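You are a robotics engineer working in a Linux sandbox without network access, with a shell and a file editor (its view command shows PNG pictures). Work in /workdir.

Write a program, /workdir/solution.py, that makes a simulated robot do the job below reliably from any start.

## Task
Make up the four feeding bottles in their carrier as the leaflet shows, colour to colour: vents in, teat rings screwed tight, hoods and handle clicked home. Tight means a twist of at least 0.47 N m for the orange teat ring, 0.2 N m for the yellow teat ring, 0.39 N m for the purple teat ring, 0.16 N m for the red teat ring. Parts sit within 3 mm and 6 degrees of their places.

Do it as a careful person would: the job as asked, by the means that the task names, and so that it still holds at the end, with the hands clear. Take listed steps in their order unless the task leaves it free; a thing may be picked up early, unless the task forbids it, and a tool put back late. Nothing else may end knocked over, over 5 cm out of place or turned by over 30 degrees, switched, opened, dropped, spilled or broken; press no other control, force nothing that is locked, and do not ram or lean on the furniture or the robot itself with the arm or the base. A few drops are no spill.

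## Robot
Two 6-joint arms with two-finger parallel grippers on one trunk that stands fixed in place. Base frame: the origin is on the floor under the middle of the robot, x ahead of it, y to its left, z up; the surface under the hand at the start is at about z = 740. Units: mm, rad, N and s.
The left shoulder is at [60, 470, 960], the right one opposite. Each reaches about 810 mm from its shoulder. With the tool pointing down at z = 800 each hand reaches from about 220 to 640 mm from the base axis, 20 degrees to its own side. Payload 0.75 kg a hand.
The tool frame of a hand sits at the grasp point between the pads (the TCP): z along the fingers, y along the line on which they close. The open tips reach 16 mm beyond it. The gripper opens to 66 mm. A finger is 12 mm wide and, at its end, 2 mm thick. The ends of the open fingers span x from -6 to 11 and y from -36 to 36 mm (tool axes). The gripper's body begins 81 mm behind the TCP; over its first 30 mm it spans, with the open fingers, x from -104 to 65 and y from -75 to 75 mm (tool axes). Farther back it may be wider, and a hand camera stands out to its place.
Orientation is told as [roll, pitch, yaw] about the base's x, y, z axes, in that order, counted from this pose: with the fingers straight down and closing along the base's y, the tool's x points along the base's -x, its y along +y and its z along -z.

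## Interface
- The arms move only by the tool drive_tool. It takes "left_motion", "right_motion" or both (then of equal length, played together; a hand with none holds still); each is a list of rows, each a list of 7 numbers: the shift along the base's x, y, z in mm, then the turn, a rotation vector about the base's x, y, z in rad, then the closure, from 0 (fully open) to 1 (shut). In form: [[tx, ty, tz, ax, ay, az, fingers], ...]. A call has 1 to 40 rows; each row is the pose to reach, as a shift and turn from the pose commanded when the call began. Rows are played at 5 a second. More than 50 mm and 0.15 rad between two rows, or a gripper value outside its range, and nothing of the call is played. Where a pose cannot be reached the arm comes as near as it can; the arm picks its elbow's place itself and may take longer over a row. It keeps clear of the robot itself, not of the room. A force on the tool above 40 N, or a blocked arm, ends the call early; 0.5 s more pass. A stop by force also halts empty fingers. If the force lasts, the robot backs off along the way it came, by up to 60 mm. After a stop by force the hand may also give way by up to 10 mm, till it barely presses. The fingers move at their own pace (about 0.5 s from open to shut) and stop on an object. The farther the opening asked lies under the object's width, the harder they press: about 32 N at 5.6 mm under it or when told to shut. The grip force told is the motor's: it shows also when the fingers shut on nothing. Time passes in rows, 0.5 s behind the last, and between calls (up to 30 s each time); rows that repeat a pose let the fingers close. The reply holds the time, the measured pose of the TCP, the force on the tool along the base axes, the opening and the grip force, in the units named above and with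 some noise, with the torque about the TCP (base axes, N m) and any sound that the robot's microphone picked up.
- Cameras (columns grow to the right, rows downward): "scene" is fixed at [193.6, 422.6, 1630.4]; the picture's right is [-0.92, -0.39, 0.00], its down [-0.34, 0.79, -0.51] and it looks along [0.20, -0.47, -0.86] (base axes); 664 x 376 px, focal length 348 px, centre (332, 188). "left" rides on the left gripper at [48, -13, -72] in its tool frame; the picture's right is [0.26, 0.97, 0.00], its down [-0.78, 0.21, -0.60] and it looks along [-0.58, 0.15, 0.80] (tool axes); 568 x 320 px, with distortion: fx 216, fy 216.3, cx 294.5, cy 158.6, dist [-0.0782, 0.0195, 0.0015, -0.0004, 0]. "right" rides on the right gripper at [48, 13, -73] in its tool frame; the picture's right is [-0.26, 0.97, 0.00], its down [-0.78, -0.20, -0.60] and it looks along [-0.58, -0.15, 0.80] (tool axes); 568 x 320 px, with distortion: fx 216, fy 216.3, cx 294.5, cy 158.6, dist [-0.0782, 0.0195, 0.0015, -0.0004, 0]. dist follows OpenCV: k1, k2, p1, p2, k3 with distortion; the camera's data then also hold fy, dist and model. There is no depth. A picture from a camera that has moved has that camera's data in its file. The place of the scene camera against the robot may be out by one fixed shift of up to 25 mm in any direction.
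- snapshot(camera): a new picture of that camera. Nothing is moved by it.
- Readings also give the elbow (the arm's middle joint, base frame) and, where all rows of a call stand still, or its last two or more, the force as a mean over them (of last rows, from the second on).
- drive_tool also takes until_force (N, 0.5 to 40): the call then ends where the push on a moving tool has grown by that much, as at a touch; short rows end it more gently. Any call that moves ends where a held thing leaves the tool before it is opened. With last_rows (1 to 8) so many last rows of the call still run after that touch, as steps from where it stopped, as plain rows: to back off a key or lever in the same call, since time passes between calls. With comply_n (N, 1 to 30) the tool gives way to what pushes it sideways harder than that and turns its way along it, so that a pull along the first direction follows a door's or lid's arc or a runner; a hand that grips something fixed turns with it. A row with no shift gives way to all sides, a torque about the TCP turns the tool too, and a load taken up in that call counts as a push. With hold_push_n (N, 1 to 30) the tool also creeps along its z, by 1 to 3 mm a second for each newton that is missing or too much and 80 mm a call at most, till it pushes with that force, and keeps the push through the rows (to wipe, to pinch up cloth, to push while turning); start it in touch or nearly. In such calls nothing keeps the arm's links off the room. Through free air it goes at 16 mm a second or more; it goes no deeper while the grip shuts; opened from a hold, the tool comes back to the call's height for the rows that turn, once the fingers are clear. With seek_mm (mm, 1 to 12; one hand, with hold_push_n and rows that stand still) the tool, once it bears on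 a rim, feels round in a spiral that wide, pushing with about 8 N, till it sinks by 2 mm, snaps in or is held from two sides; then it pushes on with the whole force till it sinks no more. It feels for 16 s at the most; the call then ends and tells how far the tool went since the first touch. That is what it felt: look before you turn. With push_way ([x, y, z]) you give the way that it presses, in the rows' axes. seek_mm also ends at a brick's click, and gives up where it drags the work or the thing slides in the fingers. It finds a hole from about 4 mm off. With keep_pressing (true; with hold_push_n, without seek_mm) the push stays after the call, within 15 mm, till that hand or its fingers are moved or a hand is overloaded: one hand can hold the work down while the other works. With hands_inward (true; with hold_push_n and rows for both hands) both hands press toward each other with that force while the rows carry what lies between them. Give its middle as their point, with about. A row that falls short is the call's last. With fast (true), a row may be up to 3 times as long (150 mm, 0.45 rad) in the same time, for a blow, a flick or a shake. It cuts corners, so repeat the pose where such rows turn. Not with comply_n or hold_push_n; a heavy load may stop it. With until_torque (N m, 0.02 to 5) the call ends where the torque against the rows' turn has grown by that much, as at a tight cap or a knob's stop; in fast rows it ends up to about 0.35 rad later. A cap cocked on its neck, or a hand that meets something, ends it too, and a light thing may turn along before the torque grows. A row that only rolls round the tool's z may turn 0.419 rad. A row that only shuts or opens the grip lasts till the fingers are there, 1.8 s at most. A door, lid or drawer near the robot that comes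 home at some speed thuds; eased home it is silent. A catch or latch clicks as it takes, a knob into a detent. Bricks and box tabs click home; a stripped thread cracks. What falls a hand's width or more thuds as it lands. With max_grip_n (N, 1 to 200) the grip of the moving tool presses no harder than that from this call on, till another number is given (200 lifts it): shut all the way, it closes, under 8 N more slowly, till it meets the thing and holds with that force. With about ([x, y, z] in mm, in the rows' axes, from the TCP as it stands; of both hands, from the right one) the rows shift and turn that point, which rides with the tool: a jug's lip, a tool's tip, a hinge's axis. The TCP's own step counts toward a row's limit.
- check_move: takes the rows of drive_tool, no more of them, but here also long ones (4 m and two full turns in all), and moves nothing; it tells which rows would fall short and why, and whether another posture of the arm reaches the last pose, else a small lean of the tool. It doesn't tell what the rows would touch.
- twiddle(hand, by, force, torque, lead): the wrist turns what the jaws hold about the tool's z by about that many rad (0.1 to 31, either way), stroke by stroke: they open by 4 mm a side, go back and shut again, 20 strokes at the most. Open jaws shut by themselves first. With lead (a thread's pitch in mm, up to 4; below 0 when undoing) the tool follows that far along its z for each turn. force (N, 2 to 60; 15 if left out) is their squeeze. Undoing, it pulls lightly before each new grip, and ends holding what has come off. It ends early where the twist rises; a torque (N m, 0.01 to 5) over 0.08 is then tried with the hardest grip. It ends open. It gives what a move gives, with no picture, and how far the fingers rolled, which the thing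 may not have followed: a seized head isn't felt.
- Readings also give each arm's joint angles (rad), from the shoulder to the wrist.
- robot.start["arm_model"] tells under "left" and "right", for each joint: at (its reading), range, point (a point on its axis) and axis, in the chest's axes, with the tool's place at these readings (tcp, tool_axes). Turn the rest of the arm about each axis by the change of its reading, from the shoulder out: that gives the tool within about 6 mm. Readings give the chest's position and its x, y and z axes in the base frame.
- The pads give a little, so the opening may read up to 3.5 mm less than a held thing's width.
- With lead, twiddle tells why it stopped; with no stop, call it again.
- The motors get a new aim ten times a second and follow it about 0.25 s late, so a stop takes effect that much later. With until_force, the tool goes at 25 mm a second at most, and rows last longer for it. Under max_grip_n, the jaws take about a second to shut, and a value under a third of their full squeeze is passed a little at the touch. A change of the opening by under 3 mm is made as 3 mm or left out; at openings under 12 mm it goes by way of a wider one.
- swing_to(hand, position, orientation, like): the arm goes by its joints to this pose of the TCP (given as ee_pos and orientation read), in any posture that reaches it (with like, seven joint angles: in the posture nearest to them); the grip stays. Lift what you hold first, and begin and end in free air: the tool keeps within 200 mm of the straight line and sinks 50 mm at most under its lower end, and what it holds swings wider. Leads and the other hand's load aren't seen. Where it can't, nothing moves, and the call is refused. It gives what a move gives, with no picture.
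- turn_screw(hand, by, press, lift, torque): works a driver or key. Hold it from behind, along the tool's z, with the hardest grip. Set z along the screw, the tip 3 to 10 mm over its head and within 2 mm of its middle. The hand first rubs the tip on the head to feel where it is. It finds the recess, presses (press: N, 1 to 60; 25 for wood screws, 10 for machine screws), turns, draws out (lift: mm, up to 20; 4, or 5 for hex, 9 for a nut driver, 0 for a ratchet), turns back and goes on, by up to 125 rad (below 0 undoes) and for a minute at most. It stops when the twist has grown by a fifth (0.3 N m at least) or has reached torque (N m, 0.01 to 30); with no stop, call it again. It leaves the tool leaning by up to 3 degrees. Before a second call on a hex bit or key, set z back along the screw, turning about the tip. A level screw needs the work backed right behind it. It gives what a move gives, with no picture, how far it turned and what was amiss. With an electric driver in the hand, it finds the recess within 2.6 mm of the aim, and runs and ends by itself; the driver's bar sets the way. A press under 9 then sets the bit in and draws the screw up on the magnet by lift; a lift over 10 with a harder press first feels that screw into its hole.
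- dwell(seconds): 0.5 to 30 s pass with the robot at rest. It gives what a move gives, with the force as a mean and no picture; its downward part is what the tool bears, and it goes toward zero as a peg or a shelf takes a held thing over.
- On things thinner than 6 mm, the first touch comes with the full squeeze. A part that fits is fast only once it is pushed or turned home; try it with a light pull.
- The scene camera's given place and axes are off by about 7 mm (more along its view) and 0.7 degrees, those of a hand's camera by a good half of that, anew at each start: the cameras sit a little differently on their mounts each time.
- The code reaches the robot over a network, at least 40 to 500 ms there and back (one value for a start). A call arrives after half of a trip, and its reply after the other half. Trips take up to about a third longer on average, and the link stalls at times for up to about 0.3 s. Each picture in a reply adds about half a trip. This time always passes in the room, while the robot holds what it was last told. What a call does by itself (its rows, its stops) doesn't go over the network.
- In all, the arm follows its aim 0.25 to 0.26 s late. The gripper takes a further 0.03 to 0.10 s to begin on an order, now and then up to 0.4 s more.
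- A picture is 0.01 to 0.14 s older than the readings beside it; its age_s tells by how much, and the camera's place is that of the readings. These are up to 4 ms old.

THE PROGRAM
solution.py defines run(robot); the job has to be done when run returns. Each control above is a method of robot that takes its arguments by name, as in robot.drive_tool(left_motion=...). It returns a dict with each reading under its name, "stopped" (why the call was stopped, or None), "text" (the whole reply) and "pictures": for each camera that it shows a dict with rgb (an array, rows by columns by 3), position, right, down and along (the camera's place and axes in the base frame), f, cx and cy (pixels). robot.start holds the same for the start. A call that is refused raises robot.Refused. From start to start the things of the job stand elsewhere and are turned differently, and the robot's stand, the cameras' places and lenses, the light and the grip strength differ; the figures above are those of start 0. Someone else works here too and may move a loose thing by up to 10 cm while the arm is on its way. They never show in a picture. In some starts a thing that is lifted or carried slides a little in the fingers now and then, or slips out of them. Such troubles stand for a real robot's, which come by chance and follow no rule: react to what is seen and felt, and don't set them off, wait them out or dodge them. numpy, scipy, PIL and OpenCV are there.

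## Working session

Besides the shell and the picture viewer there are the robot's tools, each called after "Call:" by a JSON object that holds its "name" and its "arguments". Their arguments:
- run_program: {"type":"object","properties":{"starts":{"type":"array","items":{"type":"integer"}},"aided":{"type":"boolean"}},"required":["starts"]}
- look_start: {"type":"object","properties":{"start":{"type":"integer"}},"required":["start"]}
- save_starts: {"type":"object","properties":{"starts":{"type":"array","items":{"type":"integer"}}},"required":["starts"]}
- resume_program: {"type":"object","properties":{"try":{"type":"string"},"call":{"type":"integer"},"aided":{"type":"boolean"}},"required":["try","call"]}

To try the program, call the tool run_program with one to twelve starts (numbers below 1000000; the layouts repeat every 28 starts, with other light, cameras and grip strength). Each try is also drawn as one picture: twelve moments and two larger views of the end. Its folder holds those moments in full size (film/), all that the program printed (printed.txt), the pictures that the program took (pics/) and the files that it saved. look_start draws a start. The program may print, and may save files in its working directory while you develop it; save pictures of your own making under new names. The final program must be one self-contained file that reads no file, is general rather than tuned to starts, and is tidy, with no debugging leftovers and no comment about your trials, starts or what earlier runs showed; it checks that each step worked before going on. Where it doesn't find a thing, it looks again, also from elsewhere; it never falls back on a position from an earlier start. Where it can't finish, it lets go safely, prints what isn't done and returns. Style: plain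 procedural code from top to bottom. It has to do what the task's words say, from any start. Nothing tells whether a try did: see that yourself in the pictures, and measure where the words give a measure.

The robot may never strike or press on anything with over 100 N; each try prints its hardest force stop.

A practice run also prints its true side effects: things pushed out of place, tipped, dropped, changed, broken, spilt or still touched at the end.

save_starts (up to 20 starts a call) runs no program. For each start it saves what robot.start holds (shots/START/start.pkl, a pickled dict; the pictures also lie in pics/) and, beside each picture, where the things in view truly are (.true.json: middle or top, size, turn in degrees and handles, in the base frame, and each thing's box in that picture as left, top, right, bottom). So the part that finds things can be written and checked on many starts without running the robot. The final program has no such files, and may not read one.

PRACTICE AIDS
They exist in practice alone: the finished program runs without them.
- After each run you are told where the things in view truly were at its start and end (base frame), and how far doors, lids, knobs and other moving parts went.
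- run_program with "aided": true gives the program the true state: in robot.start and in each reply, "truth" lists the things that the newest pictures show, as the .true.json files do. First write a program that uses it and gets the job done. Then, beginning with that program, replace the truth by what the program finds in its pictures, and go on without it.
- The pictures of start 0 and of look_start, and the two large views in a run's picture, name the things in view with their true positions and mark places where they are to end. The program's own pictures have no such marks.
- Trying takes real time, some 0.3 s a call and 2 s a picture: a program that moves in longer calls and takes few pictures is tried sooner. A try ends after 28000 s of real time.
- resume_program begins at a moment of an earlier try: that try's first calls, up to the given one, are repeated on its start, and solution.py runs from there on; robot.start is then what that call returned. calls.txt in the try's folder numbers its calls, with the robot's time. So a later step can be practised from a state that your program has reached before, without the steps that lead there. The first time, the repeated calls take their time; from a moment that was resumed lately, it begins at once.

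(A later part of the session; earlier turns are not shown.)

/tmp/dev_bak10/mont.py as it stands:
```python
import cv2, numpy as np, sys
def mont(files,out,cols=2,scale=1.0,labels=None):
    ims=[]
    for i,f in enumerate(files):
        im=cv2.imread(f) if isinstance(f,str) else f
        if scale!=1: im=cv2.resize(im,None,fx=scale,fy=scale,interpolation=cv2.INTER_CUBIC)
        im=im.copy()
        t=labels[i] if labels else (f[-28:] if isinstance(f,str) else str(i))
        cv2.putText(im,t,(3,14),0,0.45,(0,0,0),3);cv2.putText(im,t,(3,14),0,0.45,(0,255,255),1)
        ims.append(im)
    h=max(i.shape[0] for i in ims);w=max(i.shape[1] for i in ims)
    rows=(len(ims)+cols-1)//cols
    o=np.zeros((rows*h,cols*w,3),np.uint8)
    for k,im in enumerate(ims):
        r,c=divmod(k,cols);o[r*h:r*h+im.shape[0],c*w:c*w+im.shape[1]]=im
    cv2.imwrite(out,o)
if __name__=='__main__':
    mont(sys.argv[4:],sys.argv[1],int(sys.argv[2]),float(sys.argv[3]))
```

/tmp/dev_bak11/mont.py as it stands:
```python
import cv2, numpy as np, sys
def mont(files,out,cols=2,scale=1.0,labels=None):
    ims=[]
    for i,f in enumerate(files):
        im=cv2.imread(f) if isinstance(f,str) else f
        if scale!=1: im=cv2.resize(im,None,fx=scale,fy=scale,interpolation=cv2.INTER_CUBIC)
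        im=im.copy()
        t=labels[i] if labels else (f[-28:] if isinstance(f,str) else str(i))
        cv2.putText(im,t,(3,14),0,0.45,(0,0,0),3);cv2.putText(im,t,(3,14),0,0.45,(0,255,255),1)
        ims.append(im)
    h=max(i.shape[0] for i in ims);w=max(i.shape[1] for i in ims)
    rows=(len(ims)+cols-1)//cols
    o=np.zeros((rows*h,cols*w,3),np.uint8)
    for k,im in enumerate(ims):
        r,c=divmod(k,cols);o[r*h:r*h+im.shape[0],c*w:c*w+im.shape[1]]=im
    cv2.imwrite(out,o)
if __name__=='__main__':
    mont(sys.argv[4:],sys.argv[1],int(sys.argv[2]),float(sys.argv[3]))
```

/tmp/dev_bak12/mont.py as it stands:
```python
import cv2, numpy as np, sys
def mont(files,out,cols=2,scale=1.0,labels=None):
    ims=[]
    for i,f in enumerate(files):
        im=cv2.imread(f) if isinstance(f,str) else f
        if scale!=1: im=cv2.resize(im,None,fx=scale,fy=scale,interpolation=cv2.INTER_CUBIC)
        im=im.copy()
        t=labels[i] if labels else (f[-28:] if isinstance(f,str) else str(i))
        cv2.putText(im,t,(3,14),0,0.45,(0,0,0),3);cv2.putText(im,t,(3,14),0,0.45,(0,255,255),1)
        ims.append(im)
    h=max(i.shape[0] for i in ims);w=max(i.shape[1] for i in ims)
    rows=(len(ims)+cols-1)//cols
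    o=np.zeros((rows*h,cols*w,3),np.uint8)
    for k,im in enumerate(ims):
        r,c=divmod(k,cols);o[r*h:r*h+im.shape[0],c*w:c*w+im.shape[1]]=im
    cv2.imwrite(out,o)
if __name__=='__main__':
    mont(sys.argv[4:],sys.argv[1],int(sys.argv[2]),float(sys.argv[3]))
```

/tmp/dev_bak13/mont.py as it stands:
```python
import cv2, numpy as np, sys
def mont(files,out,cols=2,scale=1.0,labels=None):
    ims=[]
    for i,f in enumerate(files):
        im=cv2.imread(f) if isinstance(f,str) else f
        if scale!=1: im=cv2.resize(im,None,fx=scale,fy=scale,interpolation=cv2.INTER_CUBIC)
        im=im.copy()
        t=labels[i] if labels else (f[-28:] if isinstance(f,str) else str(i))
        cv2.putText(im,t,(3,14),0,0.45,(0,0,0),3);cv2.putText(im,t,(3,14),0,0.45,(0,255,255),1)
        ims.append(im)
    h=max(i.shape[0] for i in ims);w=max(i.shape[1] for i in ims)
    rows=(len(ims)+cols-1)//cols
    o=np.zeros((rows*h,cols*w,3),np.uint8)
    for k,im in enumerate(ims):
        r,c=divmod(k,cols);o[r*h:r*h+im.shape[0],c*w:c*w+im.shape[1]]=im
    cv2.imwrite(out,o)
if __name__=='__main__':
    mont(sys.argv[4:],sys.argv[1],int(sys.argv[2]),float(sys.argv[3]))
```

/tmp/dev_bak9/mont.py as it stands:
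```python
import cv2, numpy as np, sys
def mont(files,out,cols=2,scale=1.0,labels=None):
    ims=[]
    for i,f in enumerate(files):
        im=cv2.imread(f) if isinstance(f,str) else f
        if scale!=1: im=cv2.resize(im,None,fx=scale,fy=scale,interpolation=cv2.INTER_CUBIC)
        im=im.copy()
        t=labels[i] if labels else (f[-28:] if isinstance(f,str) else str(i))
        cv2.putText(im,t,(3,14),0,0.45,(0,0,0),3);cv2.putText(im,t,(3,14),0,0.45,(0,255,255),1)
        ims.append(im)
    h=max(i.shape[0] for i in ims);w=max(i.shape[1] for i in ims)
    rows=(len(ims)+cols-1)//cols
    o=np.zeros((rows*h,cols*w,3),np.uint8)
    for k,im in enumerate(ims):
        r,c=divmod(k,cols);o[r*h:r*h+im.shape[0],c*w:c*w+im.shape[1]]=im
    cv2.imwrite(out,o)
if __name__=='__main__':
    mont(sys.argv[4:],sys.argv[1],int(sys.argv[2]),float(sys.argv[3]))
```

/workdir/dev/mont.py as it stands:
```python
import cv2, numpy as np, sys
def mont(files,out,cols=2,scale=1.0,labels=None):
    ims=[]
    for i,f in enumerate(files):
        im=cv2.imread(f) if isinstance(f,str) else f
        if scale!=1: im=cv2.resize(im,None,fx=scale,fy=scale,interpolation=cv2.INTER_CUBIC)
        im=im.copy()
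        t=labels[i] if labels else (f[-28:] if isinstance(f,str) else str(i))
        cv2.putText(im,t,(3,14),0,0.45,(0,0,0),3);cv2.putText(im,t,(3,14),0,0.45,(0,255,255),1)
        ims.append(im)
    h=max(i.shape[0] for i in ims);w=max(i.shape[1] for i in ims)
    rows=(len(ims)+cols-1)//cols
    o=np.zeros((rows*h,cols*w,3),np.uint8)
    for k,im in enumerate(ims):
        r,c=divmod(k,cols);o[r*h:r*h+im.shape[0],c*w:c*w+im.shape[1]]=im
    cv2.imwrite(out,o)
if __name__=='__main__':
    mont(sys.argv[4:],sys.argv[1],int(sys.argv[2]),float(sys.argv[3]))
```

View /workdir/v/a.png

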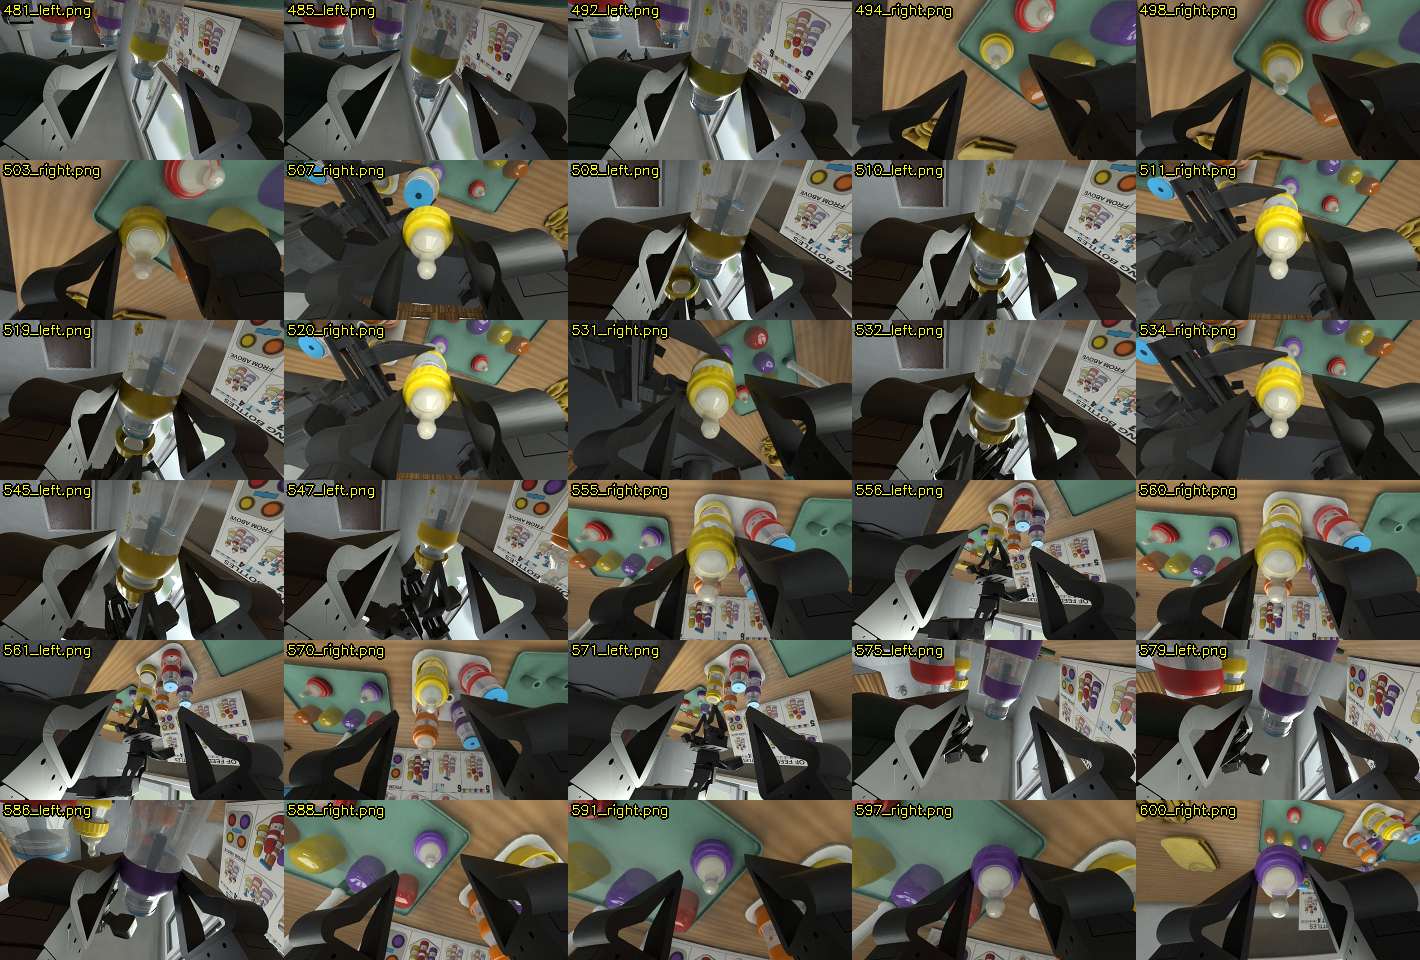

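```bash
cd /workdir/dev; cat > seq.py <<'E'
import glob,os,sys
from mont import mont
run,a,b=sys.argv[1],int(sys.argv[2]),int(sys.argv[3]); cols=int(sys.argv[4]) if len(sys.argv)>4 else 5; sc=float(sys.argv[5]) if len(sys.argv)>5 else .5
n=lambda f:int(os.path.basename(f).split('_')[0])
fs=[f for f in sorted(glob.glob('/workdir/runs/%s/pics/*.png'%run.replace('_','_start')),key=n) if a<=n(f)<=b][:30]
mont(fs,'/workdir/v/a.png',cols,sc,[os.path.basename(f)[:-4] for f in fs]); print(len(fs),fs[-1][-14:])
E
python3 seq.py 046_227 586 700
```

```text
30 s/660_left.png
```

View /workdir/v/a.png

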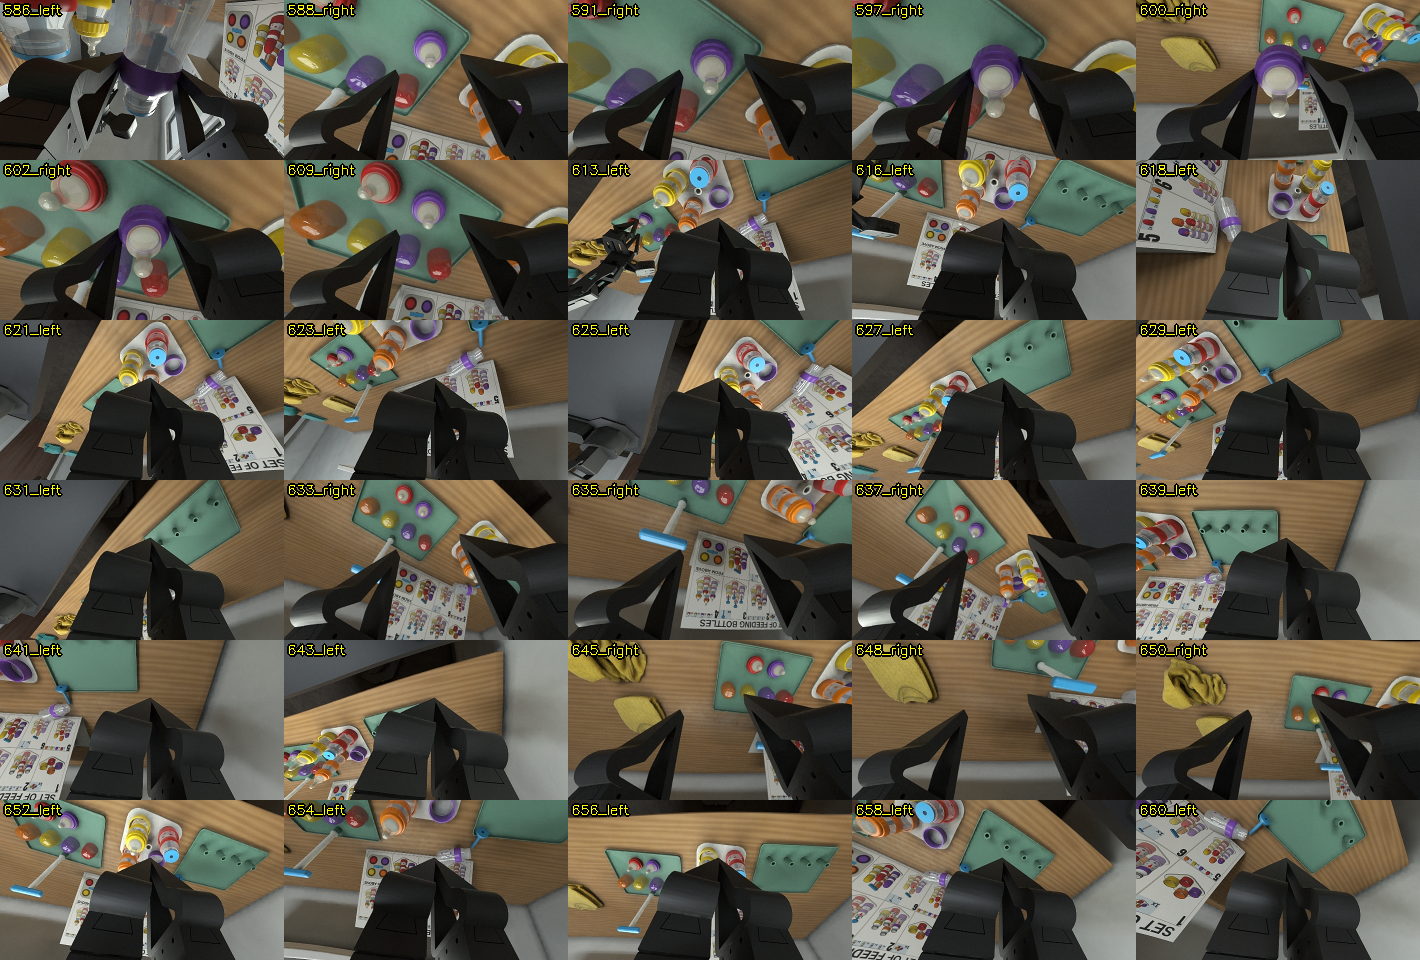

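```bash
cd /workdir/dev; cat p7_survey.py; grep -n "desk" p*.py | grep -v "^p7\|^p4"; python3 - <<'E'
from mont import mont
d='/workdir/runs/046_start227/pics/'
mont([d+x+'.png' for x in ('618_left','621_left','623_left','660_left')],'/workdir/v/a.png',2,1.25)
E
```

```text
# ---------------------------------------------------------------- getting to know the table

def begin(robot):
    start = robot.start
    S.clear()
    S.update(robot=robot, things=[], snapped=False, frictions=[0.12], random=np.random.default_rng(0), P=np.diag(np.tile(ARM_SIGMA, 2) ** 2))
    for hand in HANDS:
        S[hand] = make_arm(start, hand)
        S[hand]['mount'] = inverse(read_pose(start, hand)) @ picture_pose(start['pictures'][hand])
        for spread in (2, 1, 1):
            balanced(hand, start['pictures'][hand]['rgb'], spread)
    take_readings(start)


def middle_of(kinds, otherwise):
    places = [where(t)[:3, 3] for kind in kinds for t in things(kind) if not t['lost']]
    return np.r_[np.mean(places, 0)[:2] if places else otherwise, TRAY + 30]


def missing(kinds):
    return [kind for colour in COLOURS + (None,) for kind in wanted_kinds(colour) if kind in kinds]


def add_tray(side, kinds, views):
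    """Lays a tray under its rows of parts, then moves it till the pictures show green inside its rim and none outside."""
    rows = [np.array([where(t)[:3, 3] for t in things(kind)]) for kind in kinds]
    along = np.linalg.svd(np.concatenate([row - row.mean(0) for row in rows]))[2][0]
    R = rot_z(np.arctan2(-along[0] * np.sign(along[1]), abs(along[1])))
    pose = frame((*np.mean([row.mean(0) - R[:, 0] * ROWS[kind] for row, kind in zip(rows, kinds)], 0)[:2], TRAY), R)
    out = np.repeat(rot_z(np.arange(4) * np.pi / 2)[..., 0], 15, 0)
    rim = (out + np.cross(UP, out) * np.tile(np.linspace(-0.85, 0.85, 15), 4)[:, None]) * (110, 140, 0) + 4 * UP
    for step in (5.0, 2.0, 1.0) if views else ():
        x, y, yaw = step * np.mgrid[-3:4, -3:4, -3:4].reshape(3, -1)
        poses = pose @ frame(np.c_[x, y, 0 * x], rot_z(yaw / 150))
        X = (rim + np.array([-1, 1])[:, None, None, None] * (step + 1.5) * out) @ poses[:, :3, :3].transpose(0, 2, 1) + poses[:, None, :3, 3]
        inside, outside = sum(sample(view['maps'][SHADES.index('green')], pixels(view, X)).sum(-1) for view in views)
        pose = poses[(inside - outside).argmax()]
    return add_thing('tray', side, pose, np.zeros(6))


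def survey():
    """Finds the parts, and with them the errors of both arms."""
    groups = {'left': ('bottle', 'vent'), 'right': ('ring', 'hood', 'handle')}
    views = []
    for sweep in range(4):
        for hand in HANDS[::-1]:
            side = S[hand]['shoulder'][1] / abs(S[hand]['shoulder'][1])
            if sweep and not missing(groups[hand] + ('socket',)):
                continue
            wander = np.random.default_rng(sweep).uniform(-1, 1, 3) * (sweep > 0)
            for kinds, y, turn, lean in ((groups[hand], 280, 0.0, 0.4), (groups[hand], 280, 0.8, 0.55), (groups[hand], 280, -0.8, 0.3),
                                         (('carrier',), 20, -0.4, 0.5), (('carrier',), 20, 0.5, 0.8), (groups[hand], 280, 0.2, 0.75)):
                target = middle_of(kinds, (450, side * y + 20)) + 60 * wander * (1, 1, 0)
                views.append(view_from(hand, target, 360, side * turn + wander[2], lean))
        if not missing(set(RESTS) - {'vent'}):
            break
    else:
        return False
    views = [view for view in views if view]
    trays = [where(add_tray('left', ('bottle',), views)), where(add_tray('right', ('ring', 'hood'), views))]
    across = trays[0][:3, 3] - trays[1][:3, 3]
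    S['desk'] = frame((*where(the('carrier'))[:2, 3], TRAY), rot_z(np.arctan2(-across[0], across[1]) + 0.05))
    return True


def nearer_hand(point):
    return min(HANDS, key=lambda hand: norm(S[hand]['shoulder'] - point))


def rest(hand):
    """Takes a hand up and to its own side."""
    shoulder = S[hand]['shoulder']
    inward = -0.35 * np.sign(shoulder[1])
    return travel(hand, joints_for(hand, grasp_pose(shoulder + 290 * heading(inward) + UP * 110, inward, 0.25), 1))


def inspect(thing):
    """Looks at a loose thing from close by and from two sides; it counts as lost if it doesn't look as it should."""
    supports = []
    for turn in (0.8, -0.8, 0.0):
        point = apply(where(thing), UP * thing['bulk'][-1, 2] / 2)
        hand = nearer_hand(point)
        if held_by(hand):
            hand = OTHER[hand]
        loosen(thing, doubt(thing, 4))
        if view_from(hand, point, 240, turn, 0.4):
            supports.append(thing['support'])
        if len(supports) > 1 and supports[-1] > 0.6:
            return
    thing['lost'] |= max(supports, default=1) < 0.55


def search(found, near):
    """With empty hands, looks round a point and then over the whole table, till found() says that it is enough."""
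    sweep = [apply(S['desk'], (x, y, 20)) for x in (-20, 130, -110) for y in (0, 220, -220, 440, -440)]
    for hand in () if found() else HANDS:
        put_down(hand)
    stops = [(near, turn, lean) for turn, lean in ((0, 0.3), (1.0, 0.6), (-1.0, 0.6))]
    stops += [(point, turn, 0.35) for turn in (0, 1.2) for point in sorted(sweep, key=lambda p: norm(p - near))]
    for point, turn, lean in stops:
        if found():
            break
        hand = nearer_hand(point)
        if norm(tool(OTHER[hand])[:3, 3] - point) < 300:
            rest(OTHER[hand])
        if not held_by(hand):
            view_from(hand, np.r_[point[:2], TRAY + 40], 320, turn, lean)
    return found()
p5_plan.py:93:    if 'desk' in S:
p5_plan.py:94:        x, y, z = apply(inverse(S['desk']), X).T
p5_plan.py:95:        sides = apply(inverse(S['desk']), [t['pose'][:3, 3] for t in S['things'] if t['on'] is None] + [tool(hand)[:3, 3]])[:, 1]
p9_ring.py:37:    front = apply(inverse(S['desk']), poses[:, :3, 3])[:, 0]
```

View /workdir/v/a.png

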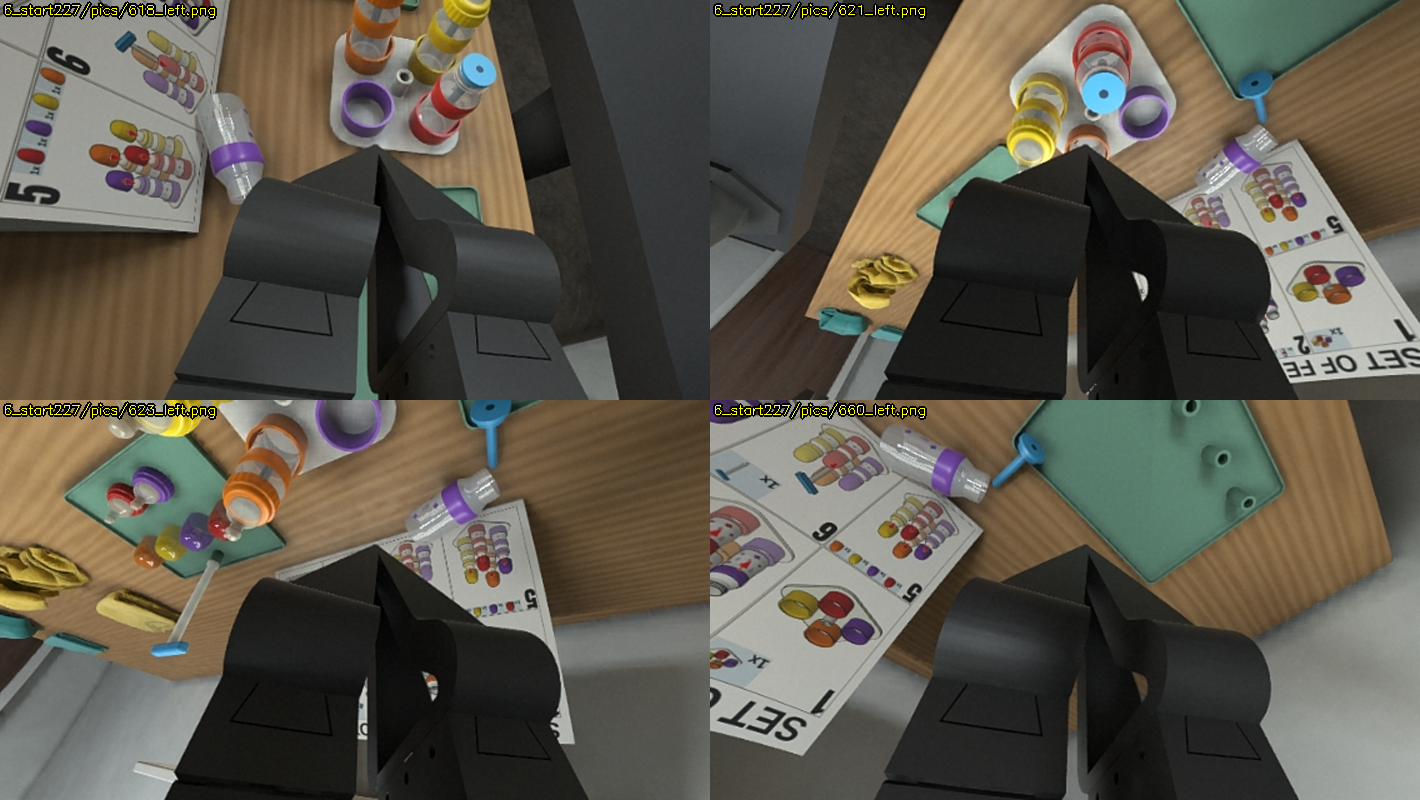

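```bash
cd /workdir/dev; cat p5_plan.py p6_motion.py
```

```text
# ---------------------------------------------------------------- room to move

# Balls (x, y, z, radius) in the tool's axes; a finger's y counts from its pad.
FINGER = np.array([(0, 1.2, 14.5, 2), (6.5, 1.2, 14.5, 2), (-1.5, 2.5, 8, 3), (7, 2.5, 8, 3), (-2.5, 4.5, 0, 4.8), (7, 4.5, 0, 4.8),
                   (-4.5, 7.5, -10, 7), (8, 7.5, -10, 7), (-7, 11, -22, 9), (10, 11, -22, 9), (-11, 15, -36, 11), (13, 15, -36, 11),
                   (-13, 16, -52, 13), (14, 16, -52, 13)])
PALM = np.array([(x, y, -87, 20) for x in (-8, 8) for y in range(-60, 61, 24)]
                + [(x, y, z, 17) for x, z in ((-96.5, -110.8), (-78.3, -119.2)) for y in (-10, 10)]
                + [(-52, 0, -120, 16), (-18, 0, -118, 27), (5, 0, -120, 27), (0, 0, -155, 38), (0, 0, -185, 46)])
LENS = np.array([(53, 15, -81, 15), (35, 10, -87, 10)])
# Balls along the forearm: the share of the way from the wrist to the elbow, and the radius.
FOREARM = np.array([(0, 50), (0.13, 46), (0.27, 42), (0.42, 37), (0.56, 35), (0.71, 35), (0.85, 35), (1, 35)])
LEVERS = np.array([450, 450, 400, 150, 200, 110])
AZIMUTHS = np.radians(np.arange(0, 360, 5))
BACK = 60.0


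def solids_of(some):
    rows = [np.zeros((0, 9))]
    for thing in some:
        T = where(thing)
        rows.append(np.c_[apply(T, thing['bulk'][:, :3]), thing['bulk'][:, 3:6] @ T[:3, :3].T, thing['bulk'][:, 6:]])
    return np.concatenate(rows)


def lining(thing, pose):
    """Balls that line a thing and its riders at a pose."""
    balls = []
    for row in solids_of(family(thing)):
        axes, r = swing(UP, row[3:6]), min(row[6], 8.0)
        around = [heading(a) * (row[6] - r) for a in np.arange(0, 6.28, 0.785 if row[6] > 10 else 7)]
        along = np.linspace(-1, 1, 2 + int(row[7] / 12)) * max(row[7] - 0.7 * r, 0)
        X = np.array([row[:3] + axes @ (out + UP * z) for out in around for z in along])
        balls.append(np.c_[apply(pose @ inverse(where(thing)), X), np.full(len(X), r)])
    return np.concatenate(balls)


def load_balls(hand):
    """The balls of what a hand holds, in the tool's axes."""
    return lining(held_by(hand), held_by(hand)['pose']) if held_by(hand) else np.zeros((0, 4))


def arm_balls(hand, q, opening, load=np.zeros((0, 4))):
    """The balls of the fingers, the hand, its load and the forearm for a list of postures."""
    fingers = FINGER + np.broadcast_to(opening, len(q))[:, None, None] * np.array([0, 0.5, 0, 0])
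    rigid = np.concatenate([PALM, LENS * (1, np.sign(S[hand]['mount'][1, 3]), 1, 1), load])
    balls = np.concatenate([fingers, fingers * (1, -1, 1, 1), np.broadcast_to(rigid, (len(q), *rigid.shape))], 1)
    T = true_tool(hand, q)
    balls[..., :3] = balls[..., :3] @ T[:, :3, :3].transpose(0, 2, 1) + T[:, None, :3, 3]
    error = S[hand]['error']
    elbow, wrist = (apply(foot_error(hand, error), X)[:, None] for X in links(hand, q + error[:6] * CRAD)[:2])
    forearm = wrist + FOREARM[:, :1] * (elbow - wrist)
    return np.concatenate([balls, np.concatenate([forearm, np.tile(FOREARM[:, 1:], (len(q), 1, 1))], 2)], 1)


def arm_solids(hand, more=None):
    """The room that an arm takes up now and, with some to spare, in more postures."""
    balls = arm_balls(hand, S[hand]['q'][None], S[hand]['opening'])[0]
    if more is not None:
        balls = np.concatenate([balls, *arm_balls(hand, np.array(more), OPEN) + (0, 0, 0, 25)])
    return np.c_[balls[:, :3], np.tile((0, 0, 1, 0, 0), (len(balls), 1)), balls[:, 3]]


def solids_but(*some):
    """The room that all other things take up; the tall handle, which may lean, is given more."""
    apart = [t for thing in some if thing for t in family(thing)]
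    return np.concatenate([solids_of([t]) + np.r_[np.zeros(8), 8 * (t['kind'] == 'handle')] for t in S['things'] if not among(t, apart)]
                          + [np.zeros((0, 9))])


def gaps(balls, solids):
    """The gap between each ball and the nearest solid."""
    X, r, gap = balls[:, :3], balls[:, 3], np.full(len(balls), 30.0)
    reach = np.hypot(solids[:, 6], solids[:, 7]) + solids[:, 8] + 30
    for row, size in zip(solids, reach):
        near = np.nonzero(np.abs(X[:, 1] - row[1]) < size + r)[0]
        near = near[np.abs(X[near] - row[:3]).max(1) < size + r[near]]
        if len(near):
            d = X[near] - row[:3]
            along = d @ row[3:6]
            a, b = np.sqrt(np.maximum((d * d).sum(1) - along ** 2, 0)) - row[6], np.abs(along) - row[7]
            distance = np.hypot(np.maximum(a, 0), np.maximum(b, 0)) + np.minimum(np.maximum(a, b), 0) - row[8] - r[near]
            gap[near] = np.minimum(gap[near], distance)
    return gap


def clearance(hand, q, opening, solids, load=np.zeros((0, 4))):
    """For each posture: the least gap to the solids, the table, the leaflet, what may lie beside the work, and the robot's plate."""
    balls = arm_balls(hand, q, opening, load).reshape(-1, 4)
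    X = balls[:, :3]
    if 'desk' in S:
        x, y, z = apply(inverse(S['desk']), X).T
        sides = apply(inverse(S['desk']), [t['pose'][:3, 3] for t in S['things'] if t['on'] is None] + [tool(hand)[:3, 3]])[:, 1]
        beside = np.minimum(max(480, sides.max() + 140) - y, y - min(-480, sides.min() - 140))
        room = np.minimum.reduce([X[:, 2] - floor_under(X), 0.85 * (170 + 0.6 * z - x), np.maximum.reduce([beside, z - 110, -200 - x])])
    else:
        room = X[:, 2] - TRAY - 200
    room = np.minimum(room, np.maximum(X[:, 0] - 212, X[:, 2] - 828))
    return np.minimum(room - balls[:, 3], gaps(balls, solids)).reshape(len(q), -1).min(1)


def strain(q):
    """How awkward a posture is; infinite where it leaves no room for corrections."""
    _, shoulder, elbow, forearm, wrist, roll = np.moveaxis(q, -1, 0)
    good = (shoulder > -0.48) & (shoulder < 1.15) & (elbow > 0.55) & (elbow < 2.85) & (np.abs(forearm) < 2.6) & (np.abs(roll) < 2.8)
    good &= (wrist > -1.7) & (wrist < 2.08) & (np.abs(wrist) > 0.25)
    return np.where(good, 2 * ramp(elbow, 0.9, 0.5) + ramp(np.abs(wrist), 0.6, 0.2) + 0.15 * forearm ** 2 + 0.05 * roll ** 2, np.inf)


def postures(hand, lines):
    """For lines of tool poses: the joint angles along each on the better side of the wrist, and the strain."""
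    q = np.array([joints_for(hand, lines, side) for side in (1, -1)])
    cost = np.where(np.abs(q - q[:, :, :1]).max((2, 3)) < 0.9, strain(q).max(2), np.inf)
    return q[cost.argmin(0), np.arange(len(lines))], cost.min(0)


def backed(T, by):
    return shifted(T, -by * T[..., :3, 2])


def lift_for(thing, pose, berth=None):
    """How far a thing at this pose has to rise to be free of what it stands in; the long handle also of what stands around it."""
    if pose[2, 2] < 0.9:
        return 45.0
    rows, berth = solids_but(thing), berth or (45 if thing['kind'] == 'handle' else 3)
    around = (np.abs(rows[:, 5]) > 0.9) & (np.linalg.norm(rows[:, :2] - pose[:2, 3], axis=1) < rows[:, 6] + berth)
    return max([25.0, *(rows[around, 2] + rows[around, 7] - pose[2, 3] + 12)])


def rate(hand, thing, pose, tools, wide, width):
    """The cost of taking or leaving a thing at a pose, for each tool pose (in its axes), and the postures of its lines."""
    T, lift = pose @ tools, lift_for(thing, pose)
    lines = np.stack([backed(T, BACK * k / 3) for k in range(4)] + [shifted(T, UP * lift * k / 3) for k in (1, 2, 3)], 1)
    q, cost = postures(hand, lines)
    wide, width = np.broadcast_to(wide, len(T)), np.broadcast_to(width, len(T))
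    actual = thing['on'], thing['pose']
    thing['on'], thing['pose'] = None, pose
    without = solids_but(thing)
    with_it = np.concatenate([without, solids_of(family(thing))])
    thing['on'], thing['pose'] = actual
    gap = np.full(len(T), 30.0)
    for k in range(7):
        good = np.nonzero(np.isfinite(cost) & (gap > -3))[0]
        if len(good):
            here = clearance(hand, q[good, k], wide[good] if k < 4 else width[good], with_it if k < 4 else without)
            gap[good] = np.minimum(gap[good], here)
    return np.where(gap > -3, cost + 8 * np.exp(-np.maximum(gap, 0) / 3) + 20 * ramp(gap, 0.5, -3), np.inf), q


def legs(a, b):
    """Postures from a to b, such that no other joint moves while the wrist passes its straight position."""
    if a[4] * b[4] > 0:
        return [b]
    middle = a + (b - a) * a[4] / (a[4] - b[4])
    return [np.r_[middle[:4], np.copysign(0.25, q[4]), middle[5]] for q in (a, b)] + [b]


def route(hand, goal):
    """Postures through which the arm gets to the goal without touching anything; None if there are none."""
    start, held, random = S[hand]['q'], held_by(hand), S['random']
    solids, load = np.concatenate([solids_but(held), arm_solids(OTHER[hand])]), load_balls(hand)
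    opening = S[hand]['opening'] if held else max(S[hand]['opening'], OPEN * (1 - S[hand]['closure']))
    ends = np.array([start, goal])
    given = clearance(hand, ends, opening, solids, load) - 1.5
    axis = held['pose'][:3, 2] if held else UP
    level = min(true_tool(hand, ends)[:, 2, :3] @ axis) - 0.45 if held and held['kind'] == 'bottle' else -2
    nodes = [start, goal]
    for q in ends:
        T = true_tool(hand, q)
        inward = unit((S[hand]['shoulder'] - T[:3, 3]) * (1, 1, 0))
        for rise, back in ((50, 0), (100, 0), (170, 0), (15, 80), (80, 50), (170, 80), (260, 120)):
            nodes.append(joints_for(hand, shifted(T, UP * rise + inward * back), q[4]))
    nodes += [joints_for(hand, grasp_pose(S[hand]['shoulder'] + 330 * heading(S[hand]['sign'] * q[0]) + UP * 130, S[hand]['sign'] * q[0], 0.3), 1)
              for q in ends]
    if level > 0:
        # With the forearm about level, the wrist can swing an upright bottle from one side to the other.
        nodes += [np.array([q[0], lean, 1.85 - lean, side, bend, -side])
                  for q, lean, side, bend in product(ends, (0.75, 0.3), (1.57, -1.57), (-1.3, -0.3, 0.3, 1.3))]
    nodes = nodes[:2] + [q for q in nodes[2:] if np.isfinite(strain(q)) and true_tool(hand, q)[2, :3] @ axis >= level]

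    def least_gap(a, b):
        """The least gap on the way from a to b, but for those that are given near the ends."""
        stops = [a] + legs(a, b)
        q = np.concatenate([np.linspace(a, b, 2 + int(norm((b - a) * LEVERS) / 18)) for a, b in zip(stops, stops[1:])])
        if (true_tool(hand, q)[:, 2, :3] @ axis < level).any():
            return -np.inf
        gap = clearance(hand, q, opening, solids, load)
        return gap[gap < (given + 0.2 * np.linalg.norm((q[:, None] - ends) * LEVERS, axis=2)).min(1)].min(initial=np.inf)

    def scattered(n):
        """Postures somewhere above the straight way, with a bottle held upright, and others near those known."""
        noise = random.normal(0, 0.4, (2, n, 6)) * random.uniform(0.2, 1, (2, n, 1)) * (0.5, 0.5, 0.7, 1.5, 1, 2)
        q = start + random.random((n, 1)) * (goal - start) + noise[0]
        T = shifted(true_tool(hand, q), UP * random.uniform(0, 200, (n, 1)))
        if level > 0:
            T[:, :3, :3] = [swing(R @ axis, UP) @ R for R in T[:, :3, :3]]
        q = random.permutation(np.r_[joints_for(hand, T, q[:, 4]), np.array(nodes)[random.integers(len(nodes), size=n)] + noise[1]])
        return q[np.isfinite(strain(q)) & (true_tool(hand, q)[:, 2, :3] @ axis >= level)]

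    known = {}
    for margin, extra in ((20, 0), (18, 20), (10, 10), (10, 30), (4, 0), (4, 50)):
        more = scattered(10 + 4 * extra)
        nodes += list(more[clearance(hand, more, opening, solids, load) > margin][:extra])
        wrists = np.array(nodes)[:, 4]
        lengths = np.linalg.norm((np.array(nodes)[:, None] - nodes) * LEVERS, axis=2) + 60 + 200 * (np.outer(wrists, wrists) < 0)
        for (a, b), gap in known.items():
            if gap < margin:
                lengths[a, b] = lengths[b, a] = np.inf
        for _ in range(150):
            distance, before = dijkstra(lengths, indices=1, return_predecessors=True)
            if not np.isfinite(distance[0]):
                break
            path = [0]
            while path[-1] != 1:
                path.append(before[path[-1]])
            for a, b in zip(path, path[1:]):
                if (a, b) not in known:
                    known[a, b] = least_gap(nodes[a], nodes[b])
                if known[a, b] < margin:
                    lengths[a, b] = lengths[b, a] = np.inf
                    break
            else:
                return [q for a, b in zip(path, path[1:]) for q in legs(nodes[a], nodes[b])]
    return None


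def tool_axes(azimuth, tilt, flip=0):
    """The fingers close level; they point down and, by tilt, toward the azimuth. The camera is behind unless flipped."""
    return rot_z(azimuth) @ rot_y(-np.asarray(tilt)) @ DOWN_TOOL @ rot_z(np.pi * np.asarray(flip))


def grasp_pose(point, azimuth, tilt):
    return frame(point, tool_axes(azimuth, tilt))


def viewpoint(hand, target, distance, direction, others=None):
    """A posture from which the camera has the target in the open part of its picture, about along the direction."""
    azimuth, tilt, flip = (a.ravel() for a in np.meshgrid(AZIMUTHS[::3], np.radians(np.arange(-30, 81, 10)), (0, 1)))
    R, mount = tool_axes(azimuth, tilt, flip), S[hand]['mount']
    ray = mount[:3, :3] @ unit((0, -0.36, 1))
    solids = np.concatenate([solids_but(held_by(hand)), arm_solids(OTHER[hand], others)])
    for scale in (1, 1.25, 1.55):
        q, cost = postures(hand, frame(target - R @ (mount[:3, 3] + scale * distance * ray), R)[:, None])
        q = q[:, 0]
        cost = cost + 6 * np.arccos(np.clip(R @ ray @ unit(direction), -1, 1)) + 0.3 * np.abs(q - S[hand]['q']).sum(1)
        order = np.argsort(cost)[:min(60, np.isfinite(cost).sum())]
        free = order[clearance(hand, q[order], OPEN, solids, load_balls(hand)) > 25] if len(order) else order
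        if len(free):
            return q[free[0]]
    return None


# ---------------------------------------------------------------- moving

STIFFNESS = np.array([43.0, 250.0, 230.0, 40.0, 40.0, 10.0])


def sag(hand, q):
    """How far gravity pulls each joint from its command."""
    upper, fore = np.sin(q[1] + S[hand]['bend']), np.sin(q[1] + q[2])
    out, side, _ = rot_z(-S[hand]['sign'] * q[0]) @ forward(hand, q)[:3, 2]
    return np.array([0, 17.5 * upper + 9.3 * fore + 5.1 * out, 10.4 * fore + 3 * out, 12 * side * fore * S[hand]['sign'], 5 * out, 0]) / 1000


def slack(hand, q):
    """How far friction lets each joint stand behind its command."""
    return np.array([0.0062, 0.004 + 0.44 * abs(sag(hand, q)[1]), 0.0092, 0.0033, 0.003, 0.0048])


def give(hand, q, force):
    """The lead of the command at which the tool presses with a force."""
    here = forward(hand, q)[:3, 3]
    return np.array([(forward(hand, q + step)[:3, 3] - here) @ force for step in np.eye(6) * 1e-3]) / STIFFNESS


def between(A, B, share):
    return nudged(A, twist(A, B) * share)


def track(hand, waypoints, step):
    """Joint readings, one set for each row, that lead the true tool along straight lines through the waypoints."""
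    A, path = tool(hand), [S[hand]['q']]
    for B in waypoints:
        d = twist(A, B)
        n = int(max(1, np.ceil(norm(d[:3]) / step), np.ceil(norm(d[3:]) * CRAD / 0.12)))
        for k in range(1, n + 1):
            path.append(joints_for(hand, between(A, B, k / n), path[-1][4]))
        A = B
    return path[1:]


def aims_for(hand, path):
    """The commands that make the joints follow a path: each leads its joint by the slack."""
    q, aims = S[hand]['q'], []
    lag = np.clip(S[hand]['lag'], -1.6 * slack(hand, q), 1.6 * slack(hand, q))
    for target in path:
        way = np.where(np.abs(target - q) > 0.0012, np.sign(target - q), 0)
        near = np.abs(target - S[hand]['q']) < 0.012
        lag = np.where(way != 0, way * np.maximum(0.9 * slack(hand, target), way * lag * near), lag)
        q = np.where(way != 0, target, q)
        aims.append(q + lag - sag(hand, q))
    return aims


def command(hand):
    arm = S[hand]
    return arm['q'] + arm['lag'] - sag(hand, arm['q'])


def paced(hand, aims):
    """The aims with as many put between them as the rows' limits ask for."""
    rows = [command(hand)]
    for aim in aims:
        start, n = rows[-1], 1
        while True:
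            steps = start + np.linspace(0, 1, n + 1)[:, None] * (aim - start)
            poses = forward(hand, steps)
            d = np.array([twist(A, B) for A, B in zip(poses, poses[1:])])
            only_rolls = np.abs(aim - start)[:5].max() < 1e-6
            if np.linalg.norm(d[:, :3], axis=1).max() < 48 and np.linalg.norm(d[:, 3:], axis=1).max() < (40 if only_rolls else 14.5):
                break
            n += 1
        rows.extend(steps[1:])
    return rows[1:]


def order(control, hand, aim, /, **arguments):
    """Sends a call that leaves a hand's joints commanded to an aim. Tells whether it ran to its end."""
    commands = {OTHER[hand]: command(OTHER[hand]), hand: aim}
    try:
        reply = take_readings(getattr(S['robot'], control)(**arguments))
    except S['robot'].Refused:
        return False
    S['snapped'] |= any(sound in reply['text'].partition('heard:')[2] for sound in ('snap', 'click'))
    done = not reply['stopped'] and 'out of reach' not in reply['text']
    for h in HANDS:
        holding(h)
        known = h != hand or (done and aim is not None)
        S[h]['lag'] = commands[h] - S[h]['q'] + sag(h, S[h]['q']) if known else np.zeros(6)
    if leans(OTHER[hand]) and not (leans(hand) or held_by(OTHER[hand])):
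        rest(OTHER[hand])
        S['reply'] = reply
    return done and not bumped(hand)


def leans(hand):
    return bool(re.search('the %s [a-z ]+ leant on' % hand, S['reply']['text']))


def bumped(hand):
    return bool(S['reply']['stopped']) or leans(hand)


def drive(hand, aims, **options):
    aims = paced(hand, aims)
    for part in (aims[k:k + 40] for k in range(0, len(aims), 40)):
        now = forward(hand, command(hand))
        rows = [[*map(float, twist(now, forward(hand, q)) * np.repeat([1, CRAD], 3)), S[hand]['closure']] for q in part]
        if not order('drive_tool', hand, part[-1], **{hand + '_motion': rows}, **options):
            return False
    return True


def swing_wrist(hand, q):
    aim = q - sag(hand, q)
    T = forward(hand, aim)
    return order('swing_to', hand, aim, hand=hand, position=T[:3, 3].tolist(), like=np.insert(aim, 2, 0).tolist(),
                 orientation=Rotation.from_matrix(T[:3, :3] @ DOWN_TOOL).as_euler('xyz').tolist())


def follow(hand, path, free=True, **options):
    """Leads the joints through postures. In free air each joint that moved is known to trail by its slack."""
    arm = S[hand]
    last = path[-1] - ([arm['q']] + path)[-2]
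    done = drive(hand, aims_for(hand, path + path[-1:]), **options)
    if free and done:
        arm['lag'] += 0.4 * (np.abs(last) > 0.006) * (np.sign(last) * slack(hand, arm['q']) - arm['lag'])
    return done


def move(hand, *waypoints, step=25.0, **options):
    """Moves the tool on short straight lines."""
    path = track(hand, waypoints, step)
    limits = S[hand]['limits']
    if np.abs(np.diff([S[hand]['q']] + path, axis=0)).max() > 0.7 or norm(twist(tool(hand), waypoints[-1])[:3]) > 240:
        return False
    return follow(hand, [np.clip(q, limits[:, 0] + (0.03, 0.03, 0.25, 0.03, 0.03, 0.03), limits[:, 1] - 0.03) for q in path], **options)


def settle(hand, T, within=0.8, tries=3):
    """Corrects the tool's pose a few times; gives the distance that is left."""
    for _ in range(tries):
        d = twist(tool(hand), T)
        if (norm(d[:3]) < within and norm(d[3:]) < within) or not move(hand, T):
            break
    return norm(twist(tool(hand), T)[:3])


def ease(hand):
    """Takes back a command that has run ahead of a hand which touches something."""
    arm = S[hand]
    limit = slack(hand, arm['q'])
    if (np.abs(arm['lag']) > 2.5 * limit).any():
        drive(hand, [arm['q'] + np.clip(arm['lag'], -limit, limit) - sag(hand, arm['q'])] * 2)


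def set_opening(hand, opening):
    """The opening that the fingers take with the next move."""
    S[hand]['closure'] = float(np.clip(1 - opening / OPEN, 0, 1))


def set_grip(hand, opening, **options):
    set_opening(hand, opening)
    return drive(hand, [command(hand)], **options)


def travel(hand, goal):
    """Takes the arm to a posture on a free way."""
    for _ in range(8):
        path = None if goal is None else route(hand, goal)
        if path is None:
            return False
        start = S[hand]['q']
        while path:
            n = next((k for k, q in enumerate(path) if q[4] * S[hand]['q'][4] < 0), len(path))
            done = follow(hand, [q for q in path[:n] for _ in range(2)][:-1]) if n else swing_wrist(hand, path[0])
            if bumped(hand):
                return False
            if not done or np.abs(S[hand]['q'] - path[max(n - 1, 0)]).max() > 0.15:
                break
            path = path[max(n, 1):]
        else:
            return True
        if norm(S[hand]['q'] - start) < 0.05:
            break
    return False


def lean_on(hand, q, force, rows=3):
    """Presses with a force on what the tool touches in posture q."""
    start = command(hand)
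    aim = q - sag(hand, q) + give(hand, q, force)
    return drive(hand, [start + (aim - start) * min(k / rows, 1) for k in range(1, rows + 3)])


def push_home(hand, T, forces):
    """Presses straight down ever harder with the tool at this pose, until something is heard to snap in."""
    shift = np.zeros(3)
    for force in forces:
        if S['snapped'] or not lean_on(hand, joints_for(hand, shifted(T, shift), S[hand]['q'][4]), -force * UP):
            break
        shift = np.clip(shift + 0.7 * (T - tool(hand))[:3, 3] * (1, 1, 0), -5, 5)
    lean_on(hand, joints_for(hand, T, S[hand]['q'][4]), 0 * UP)
    return S['snapped']


def outward(hand, point):
    d = point - S[hand]['shoulder']
    return np.arctan2(d[1], d[0])


def view_from(hand, target, distance, turn, lean):
    """Looks at a point from a distance, if it can; the sight line leans away from the shoulder and is turned about the vertical."""
    direction = heading(outward(hand, target) + turn) * np.sin(lean) - UP * np.cos(lean)
    return look(hand) if travel(hand, viewpoint(hand, np.asarray(target, float), distance, direction)) else None
```

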